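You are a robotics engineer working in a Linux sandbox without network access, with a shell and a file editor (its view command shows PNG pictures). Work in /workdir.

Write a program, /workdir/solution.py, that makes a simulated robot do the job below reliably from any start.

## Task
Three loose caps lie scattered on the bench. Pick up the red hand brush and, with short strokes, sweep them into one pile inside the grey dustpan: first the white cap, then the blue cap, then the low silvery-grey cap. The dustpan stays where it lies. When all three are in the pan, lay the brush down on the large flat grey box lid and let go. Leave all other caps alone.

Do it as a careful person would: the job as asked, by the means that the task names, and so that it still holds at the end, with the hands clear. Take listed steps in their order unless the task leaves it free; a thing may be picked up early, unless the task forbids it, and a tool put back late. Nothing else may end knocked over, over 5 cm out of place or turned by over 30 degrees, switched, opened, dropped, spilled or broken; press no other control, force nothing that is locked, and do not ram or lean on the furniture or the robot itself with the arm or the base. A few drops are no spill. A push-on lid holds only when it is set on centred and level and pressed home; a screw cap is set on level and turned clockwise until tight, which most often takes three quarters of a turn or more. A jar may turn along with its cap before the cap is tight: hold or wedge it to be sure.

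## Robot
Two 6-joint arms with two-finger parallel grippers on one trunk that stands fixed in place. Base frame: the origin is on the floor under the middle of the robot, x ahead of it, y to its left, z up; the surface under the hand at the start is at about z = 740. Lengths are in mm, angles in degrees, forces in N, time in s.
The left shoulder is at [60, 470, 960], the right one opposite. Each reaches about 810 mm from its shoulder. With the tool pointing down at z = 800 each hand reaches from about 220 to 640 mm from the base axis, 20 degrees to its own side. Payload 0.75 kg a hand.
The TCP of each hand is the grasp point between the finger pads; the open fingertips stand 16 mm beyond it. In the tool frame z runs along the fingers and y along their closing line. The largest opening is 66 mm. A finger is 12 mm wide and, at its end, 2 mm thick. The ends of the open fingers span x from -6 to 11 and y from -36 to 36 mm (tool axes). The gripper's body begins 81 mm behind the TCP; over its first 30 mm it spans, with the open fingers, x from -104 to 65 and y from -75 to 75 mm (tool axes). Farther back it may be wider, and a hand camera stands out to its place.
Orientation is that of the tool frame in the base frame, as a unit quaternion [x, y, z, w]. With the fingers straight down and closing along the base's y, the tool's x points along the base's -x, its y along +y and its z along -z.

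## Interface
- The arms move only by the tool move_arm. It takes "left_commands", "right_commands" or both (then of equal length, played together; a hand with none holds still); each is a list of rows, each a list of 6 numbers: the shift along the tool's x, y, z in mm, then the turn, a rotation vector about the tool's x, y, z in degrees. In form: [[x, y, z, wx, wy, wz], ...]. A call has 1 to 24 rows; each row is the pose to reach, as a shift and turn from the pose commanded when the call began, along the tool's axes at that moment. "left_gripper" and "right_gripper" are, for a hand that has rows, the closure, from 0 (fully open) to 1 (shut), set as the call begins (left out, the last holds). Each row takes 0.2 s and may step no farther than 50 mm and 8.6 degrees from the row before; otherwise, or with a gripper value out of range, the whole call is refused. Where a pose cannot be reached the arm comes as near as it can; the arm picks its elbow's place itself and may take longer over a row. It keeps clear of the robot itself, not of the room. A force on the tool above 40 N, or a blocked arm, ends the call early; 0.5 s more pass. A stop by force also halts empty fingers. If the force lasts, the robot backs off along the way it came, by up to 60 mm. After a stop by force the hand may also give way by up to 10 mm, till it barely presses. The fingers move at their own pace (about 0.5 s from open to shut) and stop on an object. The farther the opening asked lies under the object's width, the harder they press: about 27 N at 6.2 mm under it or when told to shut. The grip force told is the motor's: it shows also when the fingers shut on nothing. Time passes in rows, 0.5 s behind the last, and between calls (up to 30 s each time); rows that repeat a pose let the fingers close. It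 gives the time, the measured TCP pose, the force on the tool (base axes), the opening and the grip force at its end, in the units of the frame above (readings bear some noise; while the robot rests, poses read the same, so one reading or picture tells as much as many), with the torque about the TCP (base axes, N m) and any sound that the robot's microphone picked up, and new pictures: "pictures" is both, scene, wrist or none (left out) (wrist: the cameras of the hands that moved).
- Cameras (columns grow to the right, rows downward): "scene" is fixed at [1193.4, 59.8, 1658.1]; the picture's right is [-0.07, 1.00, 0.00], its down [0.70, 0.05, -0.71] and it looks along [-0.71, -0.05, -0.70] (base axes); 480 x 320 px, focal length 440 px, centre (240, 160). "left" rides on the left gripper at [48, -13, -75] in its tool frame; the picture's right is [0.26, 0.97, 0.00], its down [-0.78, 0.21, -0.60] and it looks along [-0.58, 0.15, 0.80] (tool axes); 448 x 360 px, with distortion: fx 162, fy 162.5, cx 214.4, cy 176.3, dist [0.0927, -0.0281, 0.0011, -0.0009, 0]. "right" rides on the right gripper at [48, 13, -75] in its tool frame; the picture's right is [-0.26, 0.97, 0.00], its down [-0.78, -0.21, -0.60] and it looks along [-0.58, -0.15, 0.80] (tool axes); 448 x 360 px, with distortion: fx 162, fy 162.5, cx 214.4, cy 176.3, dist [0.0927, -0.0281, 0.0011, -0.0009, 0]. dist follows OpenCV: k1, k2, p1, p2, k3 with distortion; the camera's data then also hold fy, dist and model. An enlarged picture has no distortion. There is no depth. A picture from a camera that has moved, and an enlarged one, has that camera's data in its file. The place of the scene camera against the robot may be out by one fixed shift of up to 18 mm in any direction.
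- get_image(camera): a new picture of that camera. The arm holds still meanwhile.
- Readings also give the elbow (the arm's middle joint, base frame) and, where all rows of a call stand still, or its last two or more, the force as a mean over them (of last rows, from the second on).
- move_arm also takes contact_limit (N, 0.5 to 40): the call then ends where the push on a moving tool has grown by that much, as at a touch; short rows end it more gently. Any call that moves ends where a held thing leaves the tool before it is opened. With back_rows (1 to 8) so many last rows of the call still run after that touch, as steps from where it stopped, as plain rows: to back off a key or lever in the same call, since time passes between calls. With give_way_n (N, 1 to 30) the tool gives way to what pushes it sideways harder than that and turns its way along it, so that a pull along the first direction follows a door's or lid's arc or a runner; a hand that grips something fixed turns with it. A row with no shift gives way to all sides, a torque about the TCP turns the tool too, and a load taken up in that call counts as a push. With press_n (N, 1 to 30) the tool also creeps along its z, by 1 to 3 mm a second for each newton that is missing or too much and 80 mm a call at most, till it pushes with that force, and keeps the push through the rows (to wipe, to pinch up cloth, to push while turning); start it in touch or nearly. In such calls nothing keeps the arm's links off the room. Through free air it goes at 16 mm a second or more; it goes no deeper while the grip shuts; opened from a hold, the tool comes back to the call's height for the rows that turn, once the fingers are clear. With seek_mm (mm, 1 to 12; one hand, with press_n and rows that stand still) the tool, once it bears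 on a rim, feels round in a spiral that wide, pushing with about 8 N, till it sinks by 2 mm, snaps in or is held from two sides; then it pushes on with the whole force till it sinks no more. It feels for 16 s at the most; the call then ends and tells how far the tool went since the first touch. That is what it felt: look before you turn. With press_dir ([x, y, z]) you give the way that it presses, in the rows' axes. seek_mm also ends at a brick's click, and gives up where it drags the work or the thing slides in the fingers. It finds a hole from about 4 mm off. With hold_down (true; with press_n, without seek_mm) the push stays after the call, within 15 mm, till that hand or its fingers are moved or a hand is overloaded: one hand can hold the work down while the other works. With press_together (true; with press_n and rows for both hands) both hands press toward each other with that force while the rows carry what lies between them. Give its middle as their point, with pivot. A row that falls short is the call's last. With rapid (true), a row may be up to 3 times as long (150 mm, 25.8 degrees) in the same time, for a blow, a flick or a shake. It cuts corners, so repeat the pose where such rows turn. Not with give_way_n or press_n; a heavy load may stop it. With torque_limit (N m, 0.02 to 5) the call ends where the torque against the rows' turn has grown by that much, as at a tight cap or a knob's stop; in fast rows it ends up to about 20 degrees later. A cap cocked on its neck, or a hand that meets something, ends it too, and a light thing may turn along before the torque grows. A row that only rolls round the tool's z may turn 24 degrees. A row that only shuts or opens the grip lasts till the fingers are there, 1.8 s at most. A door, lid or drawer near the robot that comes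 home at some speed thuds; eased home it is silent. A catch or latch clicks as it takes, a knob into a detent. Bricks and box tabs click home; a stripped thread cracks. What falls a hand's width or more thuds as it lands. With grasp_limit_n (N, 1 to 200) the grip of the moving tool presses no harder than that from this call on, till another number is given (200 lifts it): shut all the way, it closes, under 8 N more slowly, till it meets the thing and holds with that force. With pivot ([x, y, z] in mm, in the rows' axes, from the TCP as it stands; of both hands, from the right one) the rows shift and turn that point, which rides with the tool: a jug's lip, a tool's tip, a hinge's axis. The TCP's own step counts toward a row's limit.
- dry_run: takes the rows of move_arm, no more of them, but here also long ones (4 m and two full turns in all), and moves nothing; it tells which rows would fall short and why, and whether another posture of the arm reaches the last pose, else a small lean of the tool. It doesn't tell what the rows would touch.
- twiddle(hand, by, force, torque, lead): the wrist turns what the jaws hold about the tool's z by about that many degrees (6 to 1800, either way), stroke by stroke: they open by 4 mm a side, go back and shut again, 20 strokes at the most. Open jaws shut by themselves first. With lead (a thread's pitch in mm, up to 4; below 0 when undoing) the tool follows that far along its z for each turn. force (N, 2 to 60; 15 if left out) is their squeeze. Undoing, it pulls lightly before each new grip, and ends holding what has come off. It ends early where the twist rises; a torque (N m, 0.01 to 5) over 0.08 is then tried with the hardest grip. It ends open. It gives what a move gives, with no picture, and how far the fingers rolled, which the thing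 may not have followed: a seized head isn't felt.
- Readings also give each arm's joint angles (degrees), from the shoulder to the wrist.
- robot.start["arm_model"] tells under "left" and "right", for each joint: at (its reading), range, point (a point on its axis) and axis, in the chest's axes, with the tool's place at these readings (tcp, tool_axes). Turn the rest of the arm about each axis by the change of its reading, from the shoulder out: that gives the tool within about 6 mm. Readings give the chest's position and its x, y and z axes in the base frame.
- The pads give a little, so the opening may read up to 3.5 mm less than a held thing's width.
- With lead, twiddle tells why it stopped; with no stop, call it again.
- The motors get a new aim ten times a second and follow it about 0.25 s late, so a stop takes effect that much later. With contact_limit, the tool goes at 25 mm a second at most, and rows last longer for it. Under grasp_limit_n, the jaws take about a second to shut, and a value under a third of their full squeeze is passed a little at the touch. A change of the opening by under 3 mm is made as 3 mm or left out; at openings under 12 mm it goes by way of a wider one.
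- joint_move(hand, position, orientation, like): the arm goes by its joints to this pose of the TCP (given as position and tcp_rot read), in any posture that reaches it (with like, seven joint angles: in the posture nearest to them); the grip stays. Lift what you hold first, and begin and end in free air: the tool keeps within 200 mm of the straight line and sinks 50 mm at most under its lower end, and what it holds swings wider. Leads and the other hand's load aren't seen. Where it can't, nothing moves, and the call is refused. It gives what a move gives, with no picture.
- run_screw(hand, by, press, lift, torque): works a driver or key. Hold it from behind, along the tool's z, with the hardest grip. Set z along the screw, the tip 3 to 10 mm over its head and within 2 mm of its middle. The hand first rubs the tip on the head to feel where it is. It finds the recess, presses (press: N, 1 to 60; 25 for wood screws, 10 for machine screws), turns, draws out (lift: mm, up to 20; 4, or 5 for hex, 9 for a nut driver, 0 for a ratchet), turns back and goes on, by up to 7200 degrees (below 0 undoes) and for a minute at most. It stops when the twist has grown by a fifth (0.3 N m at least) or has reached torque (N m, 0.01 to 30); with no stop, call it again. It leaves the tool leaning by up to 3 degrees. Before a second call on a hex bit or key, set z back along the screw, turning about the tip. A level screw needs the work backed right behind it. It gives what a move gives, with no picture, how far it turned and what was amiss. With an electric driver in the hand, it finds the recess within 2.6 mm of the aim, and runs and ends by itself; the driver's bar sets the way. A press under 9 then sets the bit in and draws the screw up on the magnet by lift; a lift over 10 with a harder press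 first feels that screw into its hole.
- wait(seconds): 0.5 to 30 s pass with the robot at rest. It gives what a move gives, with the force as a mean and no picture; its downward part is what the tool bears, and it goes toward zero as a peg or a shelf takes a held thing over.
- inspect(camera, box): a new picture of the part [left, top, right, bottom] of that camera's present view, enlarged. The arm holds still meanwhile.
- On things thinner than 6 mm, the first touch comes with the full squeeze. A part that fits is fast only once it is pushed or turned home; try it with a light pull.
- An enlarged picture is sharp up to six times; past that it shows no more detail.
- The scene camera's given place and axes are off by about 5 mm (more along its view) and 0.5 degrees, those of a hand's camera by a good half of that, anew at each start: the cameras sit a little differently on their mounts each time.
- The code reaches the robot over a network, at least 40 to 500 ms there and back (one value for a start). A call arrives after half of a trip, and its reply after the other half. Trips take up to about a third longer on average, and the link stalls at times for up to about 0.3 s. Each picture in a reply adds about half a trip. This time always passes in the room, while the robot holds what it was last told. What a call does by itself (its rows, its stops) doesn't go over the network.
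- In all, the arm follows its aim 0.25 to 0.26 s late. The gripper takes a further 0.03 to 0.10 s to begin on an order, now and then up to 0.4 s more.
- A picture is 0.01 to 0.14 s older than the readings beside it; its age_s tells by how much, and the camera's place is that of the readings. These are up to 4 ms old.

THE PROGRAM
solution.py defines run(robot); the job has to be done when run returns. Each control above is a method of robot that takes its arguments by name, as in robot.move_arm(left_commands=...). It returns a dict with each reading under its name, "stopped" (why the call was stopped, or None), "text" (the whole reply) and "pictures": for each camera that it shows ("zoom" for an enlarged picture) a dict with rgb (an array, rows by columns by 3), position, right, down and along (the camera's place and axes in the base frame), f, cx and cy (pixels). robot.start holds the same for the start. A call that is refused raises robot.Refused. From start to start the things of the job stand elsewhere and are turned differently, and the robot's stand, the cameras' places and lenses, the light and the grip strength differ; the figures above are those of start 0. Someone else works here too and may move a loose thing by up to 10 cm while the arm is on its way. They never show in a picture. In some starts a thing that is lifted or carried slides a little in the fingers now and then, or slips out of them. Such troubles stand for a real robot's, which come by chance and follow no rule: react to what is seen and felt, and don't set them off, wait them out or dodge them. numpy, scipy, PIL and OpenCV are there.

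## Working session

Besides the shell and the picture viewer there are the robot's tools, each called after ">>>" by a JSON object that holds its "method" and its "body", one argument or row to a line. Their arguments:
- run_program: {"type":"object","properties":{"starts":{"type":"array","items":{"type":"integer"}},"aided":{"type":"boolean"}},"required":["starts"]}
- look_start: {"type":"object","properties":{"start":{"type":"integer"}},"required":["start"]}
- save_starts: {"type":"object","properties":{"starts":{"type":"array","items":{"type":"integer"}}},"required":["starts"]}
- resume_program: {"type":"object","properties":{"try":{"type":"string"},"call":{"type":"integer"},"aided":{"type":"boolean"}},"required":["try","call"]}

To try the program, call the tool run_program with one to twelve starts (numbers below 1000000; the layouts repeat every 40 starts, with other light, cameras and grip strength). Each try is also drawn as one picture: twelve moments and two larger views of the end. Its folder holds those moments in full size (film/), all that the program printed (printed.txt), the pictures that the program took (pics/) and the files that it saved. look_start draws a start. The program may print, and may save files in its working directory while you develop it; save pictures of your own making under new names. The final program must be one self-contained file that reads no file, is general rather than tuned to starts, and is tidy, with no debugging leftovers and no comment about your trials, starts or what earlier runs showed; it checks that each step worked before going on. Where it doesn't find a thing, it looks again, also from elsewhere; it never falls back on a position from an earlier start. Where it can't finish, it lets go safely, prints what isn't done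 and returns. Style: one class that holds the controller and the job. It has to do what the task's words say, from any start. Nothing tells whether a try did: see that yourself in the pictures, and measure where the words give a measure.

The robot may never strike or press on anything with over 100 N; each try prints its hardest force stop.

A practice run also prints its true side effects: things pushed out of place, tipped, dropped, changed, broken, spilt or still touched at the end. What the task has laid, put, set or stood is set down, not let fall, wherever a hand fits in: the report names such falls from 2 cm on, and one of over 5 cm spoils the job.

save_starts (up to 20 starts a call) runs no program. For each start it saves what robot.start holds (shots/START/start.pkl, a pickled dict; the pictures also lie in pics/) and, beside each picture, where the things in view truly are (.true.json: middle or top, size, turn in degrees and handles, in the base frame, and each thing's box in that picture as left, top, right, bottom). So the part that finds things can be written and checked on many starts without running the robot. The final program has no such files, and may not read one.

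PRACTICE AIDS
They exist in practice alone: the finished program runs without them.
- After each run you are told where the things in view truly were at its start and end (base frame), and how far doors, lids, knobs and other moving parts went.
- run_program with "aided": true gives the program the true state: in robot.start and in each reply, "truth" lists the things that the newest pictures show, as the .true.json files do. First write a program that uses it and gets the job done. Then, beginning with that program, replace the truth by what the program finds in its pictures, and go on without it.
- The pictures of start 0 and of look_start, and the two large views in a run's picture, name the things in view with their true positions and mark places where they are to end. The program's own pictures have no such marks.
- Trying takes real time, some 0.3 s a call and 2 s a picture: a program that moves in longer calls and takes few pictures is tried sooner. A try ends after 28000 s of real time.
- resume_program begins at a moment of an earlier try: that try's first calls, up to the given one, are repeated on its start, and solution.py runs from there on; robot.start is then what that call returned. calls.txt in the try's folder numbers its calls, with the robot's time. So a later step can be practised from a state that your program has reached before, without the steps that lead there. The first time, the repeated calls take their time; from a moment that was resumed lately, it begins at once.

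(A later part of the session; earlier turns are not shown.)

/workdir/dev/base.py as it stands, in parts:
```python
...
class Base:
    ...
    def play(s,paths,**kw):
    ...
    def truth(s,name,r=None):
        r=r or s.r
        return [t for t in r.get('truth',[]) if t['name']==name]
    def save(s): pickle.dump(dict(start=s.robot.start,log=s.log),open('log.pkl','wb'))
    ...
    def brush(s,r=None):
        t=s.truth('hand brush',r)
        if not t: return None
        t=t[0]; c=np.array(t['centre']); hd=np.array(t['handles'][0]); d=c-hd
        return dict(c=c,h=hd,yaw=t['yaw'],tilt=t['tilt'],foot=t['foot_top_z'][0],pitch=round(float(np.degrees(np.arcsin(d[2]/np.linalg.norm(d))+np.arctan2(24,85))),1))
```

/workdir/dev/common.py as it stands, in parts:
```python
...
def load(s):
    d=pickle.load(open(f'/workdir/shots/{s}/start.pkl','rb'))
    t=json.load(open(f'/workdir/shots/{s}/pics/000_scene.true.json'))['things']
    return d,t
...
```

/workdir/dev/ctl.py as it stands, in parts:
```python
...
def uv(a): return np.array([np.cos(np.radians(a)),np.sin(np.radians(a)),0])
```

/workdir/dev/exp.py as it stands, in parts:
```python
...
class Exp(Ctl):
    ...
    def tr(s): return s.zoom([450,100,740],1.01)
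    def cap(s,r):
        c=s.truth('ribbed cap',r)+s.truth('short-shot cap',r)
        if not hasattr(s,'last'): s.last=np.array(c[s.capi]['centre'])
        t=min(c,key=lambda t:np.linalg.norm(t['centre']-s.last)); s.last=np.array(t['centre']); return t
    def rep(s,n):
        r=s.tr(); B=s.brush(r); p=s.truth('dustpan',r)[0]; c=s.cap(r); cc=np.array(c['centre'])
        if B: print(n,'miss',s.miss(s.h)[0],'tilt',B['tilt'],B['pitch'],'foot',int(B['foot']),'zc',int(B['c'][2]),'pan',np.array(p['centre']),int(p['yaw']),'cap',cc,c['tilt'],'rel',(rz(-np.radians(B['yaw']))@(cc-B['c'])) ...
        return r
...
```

>>> {"method": "run_program", "body": {
  "starts": [34],
  "aided": true
}}

```text
start 34: the program ran to its end; ended at 79 s after 73 calls; force stops 0; side effects: dustpan was pushed out of place; hand brush is still touched; picture: runs/013_start34/film.png
truly, at the start (base frame, mm): hand brush middle [312.0, -122.0, 779.0], turned -64.0 degrees; ribbed cap middle [560.0, 93.0, 753.0], turned -35.0 degrees; dustpan middle [526.0, 422.0, 772.0], turned -174.0 degrees; ribbed cap middle [414.0, 77.0, 753.0], turned -71.0 degrees; short-shot cap middle [251.0, 136.0, 748.0], turned 29.0 degrees; packing box lid middle [566.0, -251.0, 749.0], turned 82.0 degrees
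truly, at the end (base frame, mm): hand brush middle [386.0, 468.0, 840.0], turned -89.0 degrees; ribbed cap middle [560.0, 93.0, 753.0], turned -35.0 degrees; dustpan middle [699.0, 428.0, 772.0], turned -177.0 degrees; ribbed cap middle [414.0, 77.0, 753.0], turned -71.0 degrees; short-shot cap middle [499.0, 425.0, 748.0], turned 10.0 degrees; packing box lid middle [566.0, -251.0, 749.0], turned 82.0 degrees
truly, parts that move: right bench drawer slides from 0 (shut) to 360 (open) mm: 0 at the start, 0 to 0 on the way, 0 at the end
l [116. -42.] lip -65
 push miss [-0.  0.  0.] tilt 3 -2.0 foot 753 zc 796 pan [526. 422. 772.] -174 cap [321. 408. 748.] 0 rel [114. -40.] lip -33
down miss [ 1.  0. -0.] tilt 4 -4.3 foot 746 zc 795 pan [526. 422. 772.] -174 cap [321. 409. 748.] 0 rel [56. 64.] lip -33
 push miss [2. 1. 1.] tilt 4 -4.1 foot 747 zc 795 pan [526. 422. 772.] -174 cap [321. 409. 748.] 0 rel [58. 42.] lip -33
 push miss [-0.  0. -0.] tilt 4 -4.1 foot 746 zc 795 pan [528. 422. 772.] -174 cap [328. 409. 748.] 0 rel [59. 30.] lip -28
 push miss [-0.  0.  0.] tilt 4 -4.3 foot 746 zc 795 pan [549. 423. 772.] -174 cap [350. 411. 749.] 0 rel [60. 31.] lip -27
 push miss [-1. -0. -0.] tilt 4 -4.7 foot 745 zc 794 pan [570. 424. 772.] -174 cap [371. 413. 748.] 0 rel [59. 32.] lip -27
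 push miss [-1.  1. -1.] tilt 4 -4.7 foot 745 zc 794 pan [591. 425. 772.] -175 cap [391. 416. 749.] 0 rel [59. 31.] lip -28
 push miss [-0. -1. -0.] tilt 4 -4.9 foot 744 zc 794 pan [613. 426. 772.] -175 cap [413. 416. 749.] 0 rel [60. 31.] lip -28
 push miss [ 0. -0.  1.] tilt 5 -4.1 foot 745 zc 795 pan [635. 427. 772.] -176 cap [435. 419. 749.] 1 rel [59. 32.] lip -28
 push miss [-0.  0. -1.] tilt 5 -4.7 foot 743 zc 793 pan [656. 427. 772.] -176 cap [456. 421. 748.] 0 rel [60. 32.] lip -28
 push miss [-0. -0. -0.] tilt 5 -4.9 foot 744 zc 794 pan [677. 428. 772.] -177 cap [477. 423. 749.] 1 rel [60. 32.] lip -28
 push miss [ 1. -0.  0.] tilt 5 -4.9 foot 744 zc 795 pan [699. 428. 772.] -177 cap [499. 426. 749.] 2 rel [60. 32.] lip -28
down miss [ 0.  1. -1.] tilt 2 -2.1 foot 740 zc 783 pan [699. 428. 772.] -177 cap [499. 425. 748.] 0 rel [ 29. 218.] lip -28
 push miss [0. 0. 1.] tilt 2 -2.7 foot 740 zc 784 pan [699. 428. 772.] -177 cap [499. 425. 748.] 0 rel [ 33. 178.] lip -28
 push miss [-0. -2. -0.] tilt 2 -2.1 foot 740 zc 784 pan [699. 428. 772.] -177 cap [499. 425. 748.] 0 rel [ 35. 139.] lip -28
 push miss [ 0. -0. -0.] tilt 3 -2.7 foot 738 zc 784 pan [699. 428. 772.] -177 cap [499. 425. 748.] 0 rel [41. 98.] lip -28
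down miss [8. 1. 6.] tilt 2 0.0 foot 739 zc 779 pan [699. 428. 772.] -177 cap [499. 425. 748.] 0 rel [ 28. 210.] lip -28
 push miss [-4. -2. -2.] tilt 1 0.0 foot 732 zc 771 pan [699. 428. 772.] -177 cap [499. 425. 748.] 0 rel [ 29. 183.] lip -28
 push miss [-2. -2. -1.] tilt 0 0.0 foot 733 zc 772 pan [699. 428. 772.] -177 cap [499. 425. 748.] 0 rel [ 34. 141.] lip -28
 push miss [-0. -0. -0.] tilt 0 0.0 foot 733 zc 772 pan [699. 428. 772.] -177 cap [499. 425. 748.] 0 rel [40. 99.] lip -28
```

```bash
cd /workdir; cat runs/013_start34/printed.txt | sed -e "s/array//g; s/  */ /g; s/\.0\b//g; s/\.\([] ]\)/\1/g" | head -12
```

```text
shut miss [-2 2 -5] tilt 2 -0.1 foot 740 zc 779 pan [526 422 772] -174 cap [251 136 748] 0 rel [-259 62] lip -131
lift miss [ 1 0 -2] tilt 4 -1.4 foot 821 zc 863 pan [526 422 772] -174 cap [251 136 748] 0 rel [-262 48] lip -131
down miss [ 1 -1 0] tilt 5 -4.1 foot 746 zc 795 pan [526 422 772] -174 cap [251 136 748] 0 rel [124 -53] lip -131
 push miss [0 1 0] tilt 4 -3.5 foot 748 zc 795 pan [526 422 772] -174 cap [276 223 748] 0 rel [118 -43] lip -97
 push miss [ 0 -0 1] tilt 4 -2.6 foot 751 zc 796 pan [526 422 772] -174 cap [299 316 748] 0 rel [116 -42] lip -65
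 push miss [-0 0 0] tilt 3 -2 foot 753 zc 796 pan [526 422 772] -174 cap [321 408 748] 0 rel [114 -40] lip -33
down miss [ 1 0 -0] tilt 4 -4.3 foot 746 zc 795 pan [526 422 772] -174 cap [321 409 748] 0 rel [56 64] lip -33
 push miss [2 1 1] tilt 4 -4.1 foot 747 zc 795 pan [526 422 772] -174 cap [321 409 748] 0 rel [58 42] lip -33
 push miss [-0 0 -0] tilt 4 -4.1 foot 746 zc 795 pan [528 422 772] -174 cap [328 409 748] 0 rel [59 30] lip -28
 push miss [-0 0 0] tilt 4 -4.3 foot 746 zc 795 pan [549 423 772] -174 cap [350 411 749] 0 rel [60 31] lip -27
 push miss [-1 -0 -0] tilt 4 -4.7 foot 745 zc 794 pan [570 424 772] -174 cap [371 413 748] 0 rel [59 32] lip -27
 push miss [-1 1 -1] tilt 4 -4.7 foot 745 zc 794 pan [591 425 772] -175 cap [391 416 749] 0 rel [59 31] lip -28
```

```bash
cd /workdir; ls; ls dev; cat dev/base.py; cat dev/ctl.py
```

```text
dev
pics
runs
shots
solution.py
start0
__pycache__
base.py
camerr.py
common.py
ctl.py
exp.py
hyst.py
hyst2.py
mont.py
plat.py
tops.py
import numpy as np, pickle, time
from scipy.spatial.transform import Rotation as Rot
SIDE={'left':1.0,'right':-1.0}
UPPER=np.hypot(59.55,300.); BEND=np.arctan2(59.55,300.); FORE=300.; HAND=199.7
def rz(a): c,s=np.cos(a),np.sin(a); return np.array([[c,-s,0],[s,c,0],[0,0,1.]])
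def ry(a): c,s=np.cos(a),np.sin(a); return np.array([[c,0,s],[0,1.,0],[-s,0,c]])
def rx(a): c,s=np.cos(a),np.sin(a); return np.array([[1.,0,0],[0,c,-s],[0,s,c]])
def T(p,R):
    M=np.eye(4); M[:3,:3]=R; M[:3,3]=p; return M
def tool(p,yaw,tilt): return T(p,rz(np.radians(yaw))@ry(np.pi-np.radians(tilt)))
def shoulder(h): return np.array([60,470*SIDE[h],960.])
def fk(h,q):
    m=-SIDE[h]; A=rz(m*q[0]); F=A@ry(q[1]+q[2]); R=F@rz(m*q[3])@ry(q[4])@rz(m*q[5])
    return T(shoulder(h)+A@ry(q[1]+BEND)[:,2]*UPPER+F[:,2]*FORE+R[:,2]*HAND,R)
def ik(h,M):
    m=-SIDE[h]; w=M[:3,3]-HAND*M[:3,2]-shoulder(h)
    a=np.arctan2(w[1],w[0]); r=np.hypot(w[0],w[1]); D=np.hypot(r,w[2])
    c=(D*D-UPPER**2-FORE**2)/(2*UPPER*FORE)
    if abs(c)>1: return None
    e=np.arccos(c); s=np.arctan2(r,w[2])-np.arctan2(FORE*np.sin(e),UPPER+FORE*c)
    W=(rz(a)@ry(s+e)).T@M[:3,:3]
    return np.array([m*a,s-BEND,e+BEND,m*np.arctan2(W[1,2],W[0,2]),np.arccos(np.clip(W[2,2],-1,1)),m*np.arctan2(W[2,1],-W[2,0])])
def dist(A,B): return np.linalg.norm(A[:3,3]-B[:3,3]), np.degrees(Rot.from_matrix(A[:3,:3].T@B[:3,:3]).magnitude())
def proj(p,P):
    d=np.array(P,float)-p['position']; z=d@p['along']
    return np.stack([p['cx']+p['f']*(d@p['right'])/z, p['cy']+p['f']*(d@p['down'])/z],-1)
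class Base:
    def __init__(s,robot):
        s.robot=robot; s.r=robot.start; s.log=[]
        s.cmd={h:s.read(h) for h in SIDE}
        s.scene=robot.start['pictures'].get('scene')
    def read(s,h): return T(s.r[h+'_position'],Rot.from_quat(s.r[h+'_tcp_rot']).as_matrix())
    def play(s,paths,**kw):
        n=max(len(p) for p in paths.values())
        paths={h:p+[p[-1]]*(n-len(p)) for h,p in paths.items()}
        pics=kw.pop('pictures',None)
        for i in range(0,n,20):
            a={}
            for h,p in paths.items():
                I=np.linalg.inv(s.cmd[h]); rows=[]
                for M in p[i:i+20]:
                    D=I@M; rows.append([float(x) for x in np.r_[D[:3,3],np.degrees(Rot.from_matrix(D[:3,:3]).as_rotvec())]])
                a[h+'_commands']=rows; s.cmd[h]=p[i:i+20][-1]
            if pics and i+20>=n: a['pictures']=pics
            s.r=s.robot.move_arm(**a,**kw)
            s.log.append(dict(r=s.r,cmd=dict(s.cmd)))
            if s.r['stopped']:
                print('STOP',s.r['stopped'])
                for h in paths: s.cmd[h]=s.read(h)
                break
        return s.r
    def line(s,h,M,mm=30,deg=6,A=None):
        A=s.cmd[h] if A is None else A; d,a=dist(A,M); n=int(max(1,np.ceil(d/mm),np.ceil(a/deg)))
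        w=Rot.from_matrix(A[:3,:3].T@M[:3,:3]).as_rotvec()
        return [T(A[:3,3]+(M[:3,3]-A[:3,3])*t,A[:3,:3]@Rot.from_rotvec(w*t).as_matrix()) for t in np.arange(1,n+1)/n]
    def swing(s,h,M,mm=45,deg=8):
        a,b=ik(h,s.cmd[h]),ik(h,M); n=1
        while True:
            P=[fk(h,a+(b-a)*t) for t in np.arange(n+1)/n]
            d=np.array([dist(x,y) for x,y in zip(P,P[1:])]).max(0)
            k=max(d[0]/mm,d[1]/deg)
            if k<=1: return P[1:]
            n=max(n+1,int(n*k))
    def park(s,h): return fk(h,np.radians([-70,-15,95,0,100,0]))
    def err(s,h):
        M=s.read(h); C=s.cmd[h]
        return 'lag',np.round(M[:3,3]-C[:3,3],1),np.round(np.degrees(Rot.from_matrix(M[:3,:3]@C[:3,:3].T).as_rotvec()),1),'F',s.r[h+'_wrist_force']
    def zoom(s,P,k=4):
        u,v=proj(s.scene,P); w,h=480/k,320/k
        l=int(np.clip(u-w/2,0,480-w)); t=int(np.clip(v-h/2,0,320-h))
        r=s.robot.inspect(camera='scene',box=[l,t,int(l+w),int(t+h)])
        s.log.append(dict(r=r,cmd=dict(s.cmd)))
        return r
    def truth(s,name,r=None):
        r=r or s.r
        return [t for t in r.get('truth',[]) if t['name']==name]
    def save(s): pickle.dump(dict(start=s.robot.start,log=s.log),open('log.pkl','wb'))
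    def settle(s,h,M,n=2,**kw):
        for i in range(n):
            N=s.read(h); C=s.cmd[h]
            s.play({h:s.line(h,T(C[:3,3]+M[:3,3]-N[:3,3],M[:3,:3]@N[:3,:3].T@C[:3,:3]))},**(kw if i==n-1 else {}))
    def brush(s,r=None):
        t=s.truth('hand brush',r)
        if not t: return None
        t=t[0]; c=np.array(t['centre']); hd=np.array(t['handles'][0]); d=c-hd
        return dict(c=c,h=hd,yaw=t['yaw'],tilt=t['tilt'],foot=t['foot_top_z'][0],pitch=round(float(np.degrees(np.arcsin(d[2]/np.linalg.norm(d))+np.arctan2(24,85))),1))
from base import *
from hyst2 import grav
B0=np.radians([0.17,0.58,0.5,0.2,0.22,0.24]); B1=np.radians([0,0.075,0,0.05,0.1,0]); SAG=np.radians([0,0.165,0.09,0.6,0.4,0])
class Ctl(Base):
    def __init__(s,robot):
        super().__init__(robot)
        s.bias={h:np.zeros(6) for h in SIDE}; s.want={h:s.read(h) for h in SIDE}; s.inn=[]
        for h in SIDE:
            q=s.q(h); s.cmd[h]=fk(h,q-SAG*grav(h,q))
    def q(s,h): return ik(h,s.read(h))
    def go(s,paths,**kw):
        rows={}; fin={}
        for h,P in paths.items():
            q=s.q(h); G=grav(h,q); st=np.clip((ik(h,s.cmd[h])+SAG*G+s.bias[h]-q)/(B0+B1*abs(G)),-1,1)
            C=s.cmd[h]; out=[]
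            for i,M in enumerate(P):
                n=ik(h,M); G=grav(h,n); st=np.clip(st+(n-q)/np.radians(0.08),-1,1)
                if i==0:
                    G0=grav(h,q); N=fk(h,q-SAG*G0-s.bias[h]+st*(B0+B1*abs(G0))*0.9); out+=s.line(h,N,49,8.5,C); C=N
                N=fk(h,n-SAG*G-s.bias[h]+st*(B0+B1*abs(G))); out+=s.line(h,N,49,8.5,C); C=N; q=n
            rows[h]=out; fin[h]=(q,st); s.want[h]=P[-1]
        s.play(rows,**kw)
        if not s.r['stopped']:
            for h,(q,st) in fin.items():
                e=s.q(h)-q; s.inn.append((h,np.degrees(e),s.read(h)[:3,3]-s.want[h][:3,3]))
                s.bias[h]+=0.5*np.clip(e,-0.01,0.01)*(abs(st)>0.99)
        return s.r
    def to(s,h,M,mm=25,deg=5,**kw): return s.go({h:s.line(h,M,mm,deg,s.read(h))},**kw)
    def arc(s,h,M,mm=42,deg=7.5):
        def split(X):
            w=X[:3,3]-HAND*X[:3,2]-shoulder(h); th=np.arctan2(w[1],w[0]); psi=np.arctan2(-X[0,1],X[1,1])
            return np.array([np.hypot(w[0],w[1]),th,w[2],(psi-th+np.pi)%(2*np.pi)-np.pi]),rz(-psi)@X[:3,:3]
        (a,Ra),(b,Rb)=split(s.read(h)),split(M); w=Rot.from_matrix(Ra.T@Rb).as_rotvec(); n=1
        def at(t):
            r,th,z,psi=a+(b-a)*t; R=rz(th+psi)@Ra@Rot.from_rotvec(w*t).as_matrix()
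            return T(shoulder(h)+[r*np.cos(th),r*np.sin(th),z]+HAND*R[:,2],R)
        while True:
            P=[at(t) for t in np.arange(n+1)/n]
            d=np.array([dist(x,y) for x,y in zip(P,P[1:])]).max(0); k=max(d[0]/mm,d[1]/deg)
            if k<=1: return P[1:]
            n=max(n+1,int(n*k))
    def fly(s,h,M,**kw): return s.go({h:s.arc(h,M)},**kw)
    def grip(s,h,v,**kw): return s.play({h:[s.cmd[h]]*3},**{h+'_gripper':v},**kw)
    def miss(s,h):
        M=s.read(h); C=s.want[h]
        return np.round(M[:3,3]-C[:3,3],1),np.round(np.degrees(Rot.from_matrix(M[:3,:3]@C[:3,:3].T).as_rotvec()),1)
def up(M,z): return T(M[:3,3]+[0,0,z],M[:3,:3])
def uv(a): return np.array([np.cos(np.radians(a)),np.sin(np.radians(a)),0])
```

```bash
cd /workdir; cat dev/exp.py; cat solution.py; cat dev/common.py; cat dev/mont.py; cat dev/hyst2.py | head -50
```

```text
from ctl import *
np.set_printoptions(precision=0,suppress=True,linewidth=200)
class Exp(Ctl):
    h='left'; capi=1
    def tr(s): return s.zoom([450,100,740],1.01)
    def cap(s,r):
        c=s.truth('ribbed cap',r)+s.truth('short-shot cap',r)
        if not hasattr(s,'last'): s.last=np.array(c[s.capi]['centre'])
        t=min(c,key=lambda t:np.linalg.norm(t['centre']-s.last)); s.last=np.array(t['centre']); return t
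    def rep(s,n):
        r=s.tr(); B=s.brush(r); p=s.truth('dustpan',r)[0]; c=s.cap(r); cc=np.array(c['centre'])
        if B: print(n,'miss',s.miss(s.h)[0],'tilt',B['tilt'],B['pitch'],'foot',int(B['foot']),'zc',int(B['c'][2]),'pan',np.array(p['centre']),int(p['yaw']),'cap',cc,c['tilt'],'rel',(rz(-np.radians(B['yaw']))@(cc-B['c']))[:2],'lip',int(171.5-(rz(-np.radians(p['yaw']))@(cc-p['centre']))[0]))
        return r
    def take(s,off,TI,dz=22):
        h=s.h; B=s.brush(); yaw=B['yaw']; s.TI=TI
        s.go({'right':s.arc('right',s.park('right'))})
        G=tool(B['c']+uv(yaw)*off+[0,0,dz],yaw,TI)
        s.fly(h,up(G,100),pictures='wrist'); s.to(h,G); s.to(h,G,pictures='wrist')
        s.grip(h,1.0,pictures='wrist'); s.rep('shut')
        s.to(h,up(G,80),pictures='wrist'); s.rep('lift')
    def stroke(s,d,head,L,z,c=None,steps=3,back=60,along=30):
        h=s.h
        if c is None: c=np.array(s.cap(s.tr())['centre'])
        p=c-uv(d)*back-uv(head)*along; p[2]=801+z
        G=tool(p,head,s.TI)
        s.fly(h,up(G,70)); s.to(h,up(G,12),15); B=s.brush(s.tr()); G=up(G,np.clip(740+z+12-B['foot'],-15,15)); s.to(h,G,15,pictures='wrist'); s.rep('down')
        for i in range(steps):
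            G=T(G[:3,3]+uv(d)*L/steps,G[:3,:3]); s.to(h,G,12,pictures='wrist'); s.rep(' push')
        s.to(h,T(G[:3,3]-uv(d)*15+[0,0,70],G[:3,:3]))
import sys; sys.path.insert(0,'/workdir/dev')
from exp import *
def run(robot):
    b=Exp(robot); b.capi=2; b.take(30,25)
    b.stroke(77,167,290,5,steps=3,along=85)
    b.stroke(6,-84,210,6,steps=10,back=55)
    for z in(1,-4):
        b.stroke(6,-84,120,z,c=np.array([350,400,748.]))
    b.save()
import pickle, json, numpy as np, cv2
from PIL import Image
def load(s):
    d=pickle.load(open(f'/workdir/shots/{s}/start.pkl','rb'))
    t=json.load(open(f'/workdir/shots/{s}/pics/000_scene.true.json'))['things']
    return d,t
def project(pic,P):
    P=np.asarray(P,float)
    d=P-np.asarray(pic['position'])
    z=d@np.asarray(pic['along']); z=np.where(z>1,z,1)
    x=d@np.asarray(pic['right'])/z; y=d@np.asarray(pic['down'])/z
    if 'dist' in pic and pic['dist'] is not None:
        k1,k2,p1,p2,k3=pic['dist']; r2=np.minimum(x*x+y*y,4)
        g=1+k1*r2+k2*r2*r2+k3*r2**3
        x,y=x*g+2*p1*x*y+p2*(r2+2*x*x), y*g+p1*(r2+2*y*y)+2*p2*x*y
    return np.stack([pic['cx']+pic['f']*x,pic['cy']+pic.get('fy',pic['f'])*y],-1)
def top(pic,x0,x1,y0,y1,res,z=740):
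    xs=np.arange(x1,x0,-res); ys=np.arange(y1,y0,-res)
    X,Y=np.meshgrid(xs,ys,indexing='ij')
    uv=project(pic,np.stack([X,Y,np.full_like(X,z)],-1)).astype(np.float32)-0.5
    return cv2.remap(pic['rgb'],uv[...,0],uv[...,1],cv2.INTER_CUBIC)
import sys,glob
from PIL import Image, ImageDraw
run=sys.argv[1]; cols=int(sys.argv[2]); fs=[]
for a in sys.argv[3:]: fs+=sorted(glob.glob(f'/workdir/runs/{run}/pics/{a}*.png'))
ims=[Image.open(f).convert('RGB') for f in fs]
w=max(i.size[0] for i in ims);h=max(i.size[1] for i in ims)
M=Image.new('RGB',(w*cols,h*((len(ims)+cols-1)//cols)))
for k,i in enumerate(ims):
    ImageDraw.Draw(i).text((2,2),fs[k].split('/')[-1],fill=(255,255,0)); M.paste(i,((k%cols)*w,(k//cols)*h))
M.save('/workdir/pics/z.png')
from base import *
from common import load
from scipy.optimize import least_squares
np.set_printoptions(precision=2,suppress=True,linewidth=200)
def grav(h,q):
    m=-SIDE[h]; A=rz(m*q[0]); F=A@ry(q[1]+q[2]); G=F@rz(m*q[3]); R=G@ry(q[4])@rz(m*q[5])
    e=A@ry(q[1]+BEND)[:,2]*UPPER; w=e+F[:,2]*FORE
    ms=[(0.8,e*0.6),(0.8,e+F[:,2]*150),(0.9,w+R@[-15,0,85])]
    piv=[np.zeros(3),np.zeros(3),e,e,w,w]; ax=[np.array([0,0,m]),A[:,1],A[:,1],m*F[:,2],G[:,1],m*R[:,2]]; st=[0,0,1,2,2,2]
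    return np.array([sum(ax[j]@np.cross(p-piv[j],[0,0,-9.81e-3*k]) for k,p in ms[st[j]:]) for j in range(6)])
if __name__=='__main__':
  for s in (2,3):
    out=pickle.load(open(f'/workdir/runs/007_start{s}/hyst.pkl','rb')); d,_=load(s)
    for h in SIDE:
        M0=T(d[h+'_position'],Rot.from_quat(d[h+'_tcp_rot']).as_matrix())
        qm=np.array([np.delete(r[h+'_joint angles'],2) for k,c,r in out]); G=np.array([grav(h,q) for q in np.radians(qm)])
        def f(x):
            D=T(M0[:3,3]+x[:3],Rot.from_rotvec(np.radians(x[3:6])).as_matrix()@M0[:3,:3])@np.linalg.inv(M0)
            qc=np.degrees([ik(h,D@c[h]) for k,c,r in out])
            b=x[6:12]+x[12:18]*np.abs(G); mid=qc+x[18:24]*G
            pred=np.clip(qm[:-1],mid[1:]-b[1:],mid[1:]+b[1:])
            return np.r_[(pred-qm[1:]).ravel(),x[12:24]*0.1]
        r=least_squares(f,np.r_[np.zeros(6),np.ones(6)*0.2,np.zeros(12)],loss='soft_l1',f_scale=0.2)
        print(s,h,'cmd0',r.x[:6],'nominal rot',np.degrees(Rot.from_matrix(ry(np.pi)@M0[:3,:3].T).as_rotvec()))
        print('   b0',r.x[6:12],'b1',r.x[12:18],'g',r.x[18:24],'rms',r.fun[:-12].reshape(-1,6).std(0),'G',np.abs(G).mean(0))
```

View /workdir/start0/pics/000_scene.png

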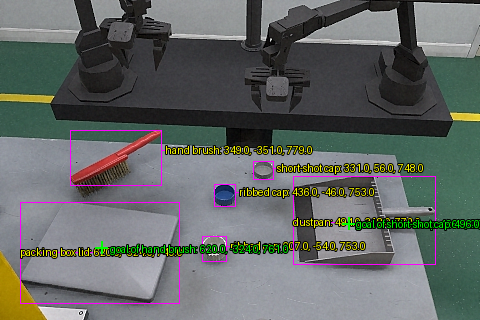

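```bash
cd /workdir; ls runs runs/013_start34 runs/013_start34/pics | head -120; cat runs/013_start34/printed.txt | cut -c1-200; python3 -c "
import json
t=json.load(open('shots/34/pics/000_scene.true.json'))
for x in t['things']: print(x)
"
```

```text
runs:
002_start1
004_start0
004_start33
005_start0
005_start1
005_start10
005_start25
006_start7
007_start2
007_start3
008_start10
008_start4
009_start34
010_start34
011_start34
012_start34
013_start34

runs/013_start34:
calls.txt
film
film.png
log.pkl
pics
printed.txt
solution.py

runs/013_start34/pics:
000_left.json
000_left.png
000_right.json
000_right.png
000_scene.json
000_scene.png
004_left.json
004_left.png
006_left.json
006_left.png
008_left.json
008_left.png
009_zoom.json
009_zoom.png
010_left.json
010_left.png
011_zoom.json
011_zoom.png
012_zoom.json
012_zoom.png
016_zoom.json
016_zoom.png
017_left.json
017_left.png
018_zoom.json
018_zoom.png
019_left.json
019_left.png
021_zoom.json
021_zoom.png
022_left.json
022_left.png
023_zoom.json
023_zoom.png
024_left.json
024_left.png
026_zoom.json
026_zoom.png
028_zoom.json
028_zoom.png
032_zoom.json
032_zoom.png
033_left.json
033_left.png
034_zoom.json
034_zoom.png
035_left.json
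035_left.png
036_zoom.json
036_zoom.png
037_left.json
037_left.png
039_zoom.json
039_zoom.png
040_left.json
040_left.png
041_zoom.json
041_zoom.png
042_left.json
042_left.png
043_zoom.json
043_zoom.png
044_left.json
044_left.png
045_zoom.json
045_zoom.png
046_left.json
046_left.png
048_zoom.json
048_zoom.png
049_left.json
049_left.png
050_zoom.json
050_zoom.png
051_left.json
051_left.png
052_zoom.json
052_zoom.png
053_left.json
053_left.png
054_zoom.json
054_zoom.png
055_left.json
055_left.png
057_zoom.json
057_zoom.png
062_zoom.json
062_zoom.png
063_left.json
063_left.png
064_zoom.json
shut miss [-2.  2. -5.] tilt 2 -0.1 foot 740 zc 779 pan [526. 422. 772.] -174 cap [251. 136. 748.] 0 rel [-259.   62.] lip -131
lift miss [ 1.  0. -2.] tilt 4 -1.4 foot 821 zc 863 pan [526. 422. 772.] -174 cap [251. 136. 748.] 0 rel [-262.   48.] lip -131
down miss [ 1. -1.  0.] tilt 5 -4.1 foot 746 zc 795 pan [526. 422. 772.] -174 cap [251. 136. 748.] 0 rel [124. -53.] lip -131
 push miss [0. 1. 0.] tilt 4 -3.5 foot 748 zc 795 pan [526. 422. 772.] -174 cap [276. 223. 748.] 0 rel [118. -43.] lip -97
 push miss [ 0. -0.  1.] tilt 4 -2.6 foot 751 zc 796 pan [526. 422. 772.] -174 cap [299. 316. 748.] 0 rel [116. -42.] lip -65
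 push miss [-0.  0.  0.] tilt 3 -2.0 foot 753 zc 796 pan [526. 422. 772.] -174 cap [321. 408. 748.] 0 rel [114. -40.] lip -33
down miss [ 1.  0. -0.] tilt 4 -4.3 foot 746 zc 795 pan [526. 422. 772.] -174 cap [321. 409. 748.] 0 rel [56. 64.] lip -33
 push miss [2. 1. 1.] tilt 4 -4.1 foot 747 zc 795 pan [526. 422. 772.] -174 cap [321. 409. 748.] 0 rel [58. 42.] lip -33
 push miss [-0.  0. -0.] tilt 4 -4.1 foot 746 zc 795 pan [528. 422. 772.] -174 cap [328. 409. 748.] 0 rel [59. 30.] lip -28
 push miss [-0.  0.  0.] tilt 4 -4.3 foot 746 zc 795 pan [549. 423. 772.] -174 cap [350. 411. 749.] 0 rel [60. 31.] lip -27
 push miss [-1. -0. -0.] tilt 4 -4.7 foot 745 zc 794 pan [570. 424. 772.] -174 cap [371. 413. 748.] 0 rel [59. 32.] lip -27
 push miss [-1.  1. -1.] tilt 4 -4.7 foot 745 zc 794 pan [591. 425. 772.] -175 cap [391. 416. 749.] 0 rel [59. 31.] lip -28
 push miss [-0. -1. -0.] tilt 4 -4.9 foot 744 zc 794 pan [613. 426. 772.] -175 cap [413. 416. 749.] 0 rel [60. 31.] lip -28
 push miss [ 0. -0.  1.] tilt 5 -4.1 foot 745 zc 795 pan [635. 427. 772.] -176 cap [435. 419. 749.] 1 rel [59. 32.] lip -28
 push miss [-0.  0. -1.] tilt 5 -4.7 foot 743 zc 793 pan [656. 427. 772.] -176 cap [456. 421. 748.] 0 rel [60. 32.] lip -28
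 push miss [-0. -0. -0.] tilt 5 -4.9 foot 744 zc 794 pan [677. 428. 772.] -177 cap [477. 423. 749.] 1 rel [60. 32.] lip -28
 push miss [ 1. -0.  0.] tilt 5 -4.9 foot 744 zc 795 pan [699. 428. 772.] -177 cap [499. 426. 749.] 2 rel [60. 32.] lip -28
down miss [ 0.  1. -1.] tilt 2 -2.1 foot 740 zc 783 pan [699. 428. 772.] -177 cap [499. 425. 748.] 0 rel [ 29. 218.] lip -28
 push miss [0. 0. 1.] tilt 2 -2.7 foot 740 zc 784 pan [699. 428. 772.] -177 cap [499. 425. 748.] 0 rel [ 33. 178.] lip -28
 push miss [-0. -2. -0.] tilt 2 -2.1 foot 740 zc 784 pan [699. 428. 772.] -177 cap [499. 425. 748.] 0 rel [ 35. 139.] lip -28
 push miss [ 0. -0. -0.] tilt 3 -2.7 foot 738 zc 784 pan [699. 428. 772.] -177 cap [499. 425. 748.] 0 rel [41. 98.] lip -28
down miss [8. 1. 6.] tilt 2 0.0 foot 739 zc 779 pan [699. 428. 772.] -177 cap [499. 425. 748.] 0 rel [ 28. 210.] lip -28
 push miss [-4. -2. -2.] tilt 1 0.0 foot 732 zc 771 pan [699. 428. 772.] -177 cap [499. 425. 748.] 0 rel [ 29. 183.] lip -28
 push miss [-2. -2. -1.] tilt 0 0.0 foot 733 zc 772 pan [699. 428. 772.] -177 cap [499. 425. 748.] 0 rel [ 34. 141.] lip -28
 push miss [-0. -0. -0.] tilt 0 0.0 foot 733 zc 772 pan [699. 428. 772.] -177 cap [499. 425. 748.] 0 rel [40. 99.] lip -28
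{'name': 'hand brush', 'centre': [312.0, -122.0, 779.0], 'size': [284.0, 36.0, 78.0], 'yaw': -64.0, 'tilt': 0, 'foot_top_z': [740.0, 818.0], 'handles': [[275.0, -46.0, 803.0]], 'box': [211, 107, 274, 137]}
{'name': 'ribbed cap', 'centre': [560.0, 93.0, 753.0], 'size': [58.0, 58.0, 26.0], 'yaw': -35.0, 'tilt': 0, 'foot_top_z': [740.0, 766.0], 'box': [196, 182, 214, 199]}
{'name': 'dustpan', 'centre': [526.0, 422.0, 772.0], 'size': [343.0, 245.0, 64.0], 'yaw': -174.0, 'tilt': 0, 'foot_top_z': [740.0, 804.0], 'handles': [[644.0, 435.0, 789.0]], 'box': [211, 212, 335, 305]}
{'name': 'ribbed cap', 'centre': [414.0, 77.0, 753.0], 'size': [58.0, 58.0, 26.0], 'yaw': -71.0, 'tilt': 0, 'foot_top_z': [740.0, 766.0], 'box': [234, 165, 250, 181]}
{'name': 'short-shot cap', 'centre': [251.0, 136.0, 748.0], 'size': [58.0, 58.0, 17.0], 'yaw': 29.0, 'tilt': 0, 'foot_top_z': [740.0, 757.0], 'box': [283, 162, 299, 177]}
{'name': 'packing box lid', 'centre': [566.0, -251.0, 749.0], 'size': [318.0, 238.0, 18.0], 'yaw': 82.0, 'tilt': 0, 'foot_top_z': [740.0, 758.0], 'box': [130, 102, 208, 168]}
```

```bash
cd /workdir; cut -c1-150 runs/013_start34/calls.txt | sed -n 1,45p; python3 - <<'E'
import pickle,numpy as np
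L=pickle.load(open('runs/013_start34/log.pkl','rb'))['log']
for i,l in enumerate(L[:40]):
    r=l['r']; print(i,r.get('time_s'),r.get('left_position'),np.round(l['cmd']['left'][:3,3],1))
E
```

```text
1 4.6 s move_arm
2 6.4 s move_arm
3 9.2 s move_arm
4 11.1 s move_arm
5 12.1 s move_arm
6 13.6 s move_arm
7 13.8 s inspect
8 15.4 s move_arm
9 15.6 s inspect
10 15.8 s inspect
11 20.2 s move_arm
12 21.9 s move_arm
13 22.0 s inspect
14 23.1 s move_arm
15 23.2 s inspect
16 25.9 s move_arm
17 26.1 s inspect
18 28.6 s move_arm
19 28.7 s inspect
20 31.4 s move_arm
21 31.6 s inspect
22 33.1 s move_arm
23 33.2 s inspect
24 37.1 s move_arm
25 38.7 s move_arm
26 38.8 s inspect
27 39.9 s move_arm
28 40.0 s inspect
29 41.3 s move_arm
30 41.5 s inspect
31 42.8 s move_arm
32 42.9 s inspect
33 44.2 s move_arm
34 44.4 s inspect
35 45.6 s move_arm
36 45.8 s inspect
37 47.1 s move_arm
38 47.3 s inspect
39 48.5 s move_arm
40 48.7 s inspect
41 50.0 s move_arm
42 50.2 s inspect
43 51.4 s move_arm
44 51.6 s inspect
45 52.9 s move_arm
0 4.6 [322.1, 147.8, 1045.0] [ 322.   148.2 1054.3]
1 6.4 [322.2, 147.8, 1045.0] [ 322.   148.2 1054.3]
2 9.2 [323.0, -147.2, 894.9] [ 323.7 -152.2  911. ]
3 11.1 [326.0, -147.7, 797.6] [ 328.7 -150.6  806.8]
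4 12.1 [324.0, -146.6, 795.7] [ 327.8 -158.4  840.9]
5 13.6 [323.4, -147.5, 796.3] [ 327.8 -158.4  840.9]
6 None None [ 327.8 -158.4  840.9]
7 15.4 [325.9, -148.8, 879.1] [ 328.5 -154.5  928.5]
8 None None [ 328.5 -154.5  928.5]
9 None None [ 328.5 -154.5  928.5]
10 20.2 [321.0, 58.8, 873.2] [324.2  57.1 903.2]
11 21.9 [320.3, 58.9, 817.9] [321.1  55.8 824.9]
12 None None [321.1  55.8 824.9]
13 23.1 [321.0, 57.3, 819.1] [323.1  53.  830.3]
14 None None [323.1  53.  830.3]
15 25.9 [342.4, 153.3, 819.2] [348.6 148.9 841.8]
16 None None [348.6 148.9 841.8]
17 28.6 [364.1, 246.4, 819.9] [370.5 244.2 838. ]
18 None None [370.5 244.2 838. ]
19 31.4 [385.3, 341.2, 819.5] [392.2 340.2 835.7]
20 None None [392.2 340.2 835.7]
21 33.1 [383.3, 325.4, 889.5] [388.1 321.7 909.4]
22 None None [388.1 321.7 909.4]
23 37.1 [262.8, 433.1, 877.8] [266.1 433.6 882.4]
24 38.7 [262.2, 434.2, 819.6] [263.4 433.5 818.8]
25 None None [263.4 433.5 818.8]
26 39.9 [264.2, 433.3, 818.6] [269.9 433.2 820.5]
27 None None [269.9 433.2 820.5]
28 41.3 [285.6, 436.3, 819.6] [290.4 435.1 821.7]
29 None None [290.4 435.1 821.7]
30 42.8 [304.8, 437.5, 818.6] [310.6 436.7 821.6]
31 None None [310.6 436.7 821.6]
32 44.2 [325.3, 439.9, 819.1] [331.6 438.8 822.1]
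33 None None [331.6 438.8 822.1]
34 45.6 [345.8, 441.5, 818.5] [352.9 440.8 822.3]
35 None None [352.9 440.8 822.3]
36 47.1 [366.7, 445.0, 818.3] [374.3 443.1 823. ]
37 None None [374.3 443.1 823. ]
38 48.5 [388.0, 445.1, 818.7] [395.6 444.7 823.7]
39 None None [395.6 444.7 823.7]
```

```bash
cd /workdir; python3 dev/mont.py 013_start34 3 033_left 035_left 037_left 034_zoom 036_zoom 039_zoom
```

```text
(no output)
```

View /workdir/pics/z.png

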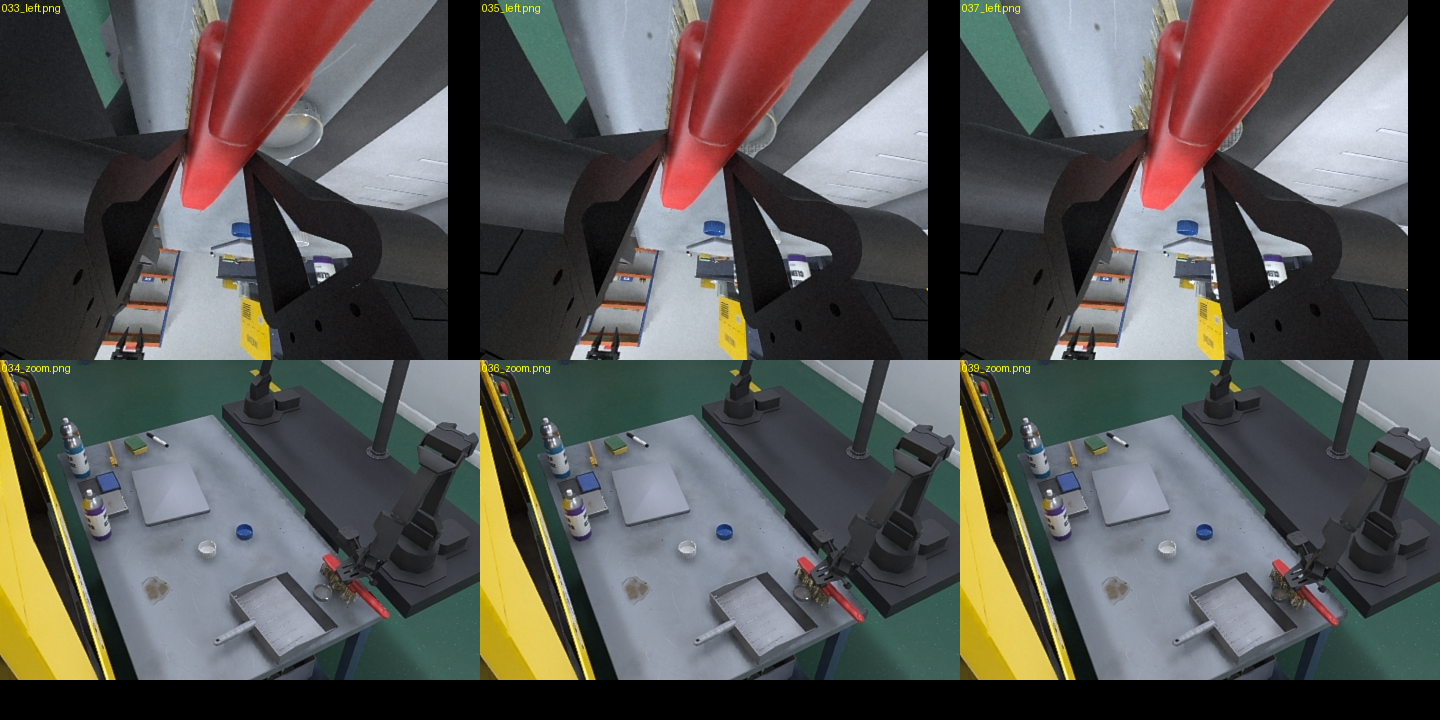

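```bash
cd /workdir; cat > dev/lip.py <<'E'
from exp import *
class Lip(Exp):
    capi=2
    def restore(s,run,call):
        L=pickle.load(open(f'/workdir/runs/{run}/log.pkl','rb'))['log']
        s.cmd=dict(L[call-1]['cmd']); s.TI=25
        s.scene=pickle.load(open(f'/workdir/runs/{run}/log.pkl','rb'))['start']['pictures']['scene']
    def raw(s,d,steps,**kw):
        C=s.cmd[s.h]; P=[T(C[:3,3]+d*x,C[:3,:3]) for x in np.cumsum(steps)]
        return s.play({s.h:P},**kw)
    def state(s):
        r=s.tr(); B=s.brush(r); p=s.truth('dustpan',r)[0]; c=s.cap(r); cc=np.array(c['centre'])
        return B,p,cc,171.5-(rz(-np.radians(p['yaw']))@(cc-p['centre']))[0]
E
cat > solution.py <<'E'
import sys; sys.path.insert(0,'/workdir/dev')
from lip import *
def run(robot):
    b=Lip(robot); b.restore('013_start34',28); b.last=np.array([321,409,748.])
    d=uv(6); b.rep('start')
    for steps in ([25,25,20],[45,45],[60,30],[90]):
        b.raw(d,steps,rapid=True); b.rep(str(steps))
        B,p,c,lip=b.state()
        if lip>-15: break
        b.raw(d,[-25,-25])
    b.save()
E
```

```text
(no output)
```

>>> {"method": "resume_program", "body": {
  "try": "013_start34",
  "call": 28,
  "aided": true
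}}

```text
start 34: the program ran to its end; ended at 44 s after 8 calls; force stops 0; side effects: hand brush is still touched; picture: runs/014_start34/film.png
truly, at the start (base frame, mm): hand brush middle [312.0, -122.0, 779.0], turned -64.0 degrees; ribbed cap middle [560.0, 93.0, 753.0], turned -35.0 degrees; dustpan middle [526.0, 422.0, 772.0], turned -174.0 degrees; ribbed cap middle [414.0, 77.0, 753.0], turned -71.0 degrees; short-shot cap middle [251.0, 136.0, 748.0], turned 29.0 degrees; packing box lid middle [566.0, -251.0, 749.0], turned 82.0 degrees
truly, at the end (base frame, mm): hand brush middle [366.0, 476.0, 792.0], turned -90.0 degrees; ribbed cap middle [560.0, 93.0, 753.0], turned -35.0 degrees; dustpan middle [559.0, 424.0, 772.0], turned -174.0 degrees; ribbed cap middle [414.0, 77.0, 753.0], turned -71.0 degrees; short-shot cap middle [408.0, 411.0, 753.0], turned 7.0 degrees; packing box lid middle [566.0, -251.0, 749.0], turned 82.0 degrees
truly, parts that move: right bench drawer slides from 0 (shut) to 360 (open) mm: 0 at the start, 0 to 0 on the way, 0 at the end
start miss [0. 0. 0.] tilt 4 -4.3 foot 746 zc 795 pan [526. 422. 772.] -174 cap [321. 409. 748.] 0 rel [56. 64.] lip -33
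[25, 25, 20] miss [68.  8. -1.] tilt 4 -4.7 foot 744 zc 793 pan [559. 424. 772.] -174 cap [360. 412. 751.] 5 rel [60. 33.] lip -27
[45, 45] miss [107.  12.  -2.] tilt 5 -4.7 foot 743 zc 793 pan [559. 424. 772.] -174 cap [407. 411. 753.] 9 rel [65. 41.] lip 18
```

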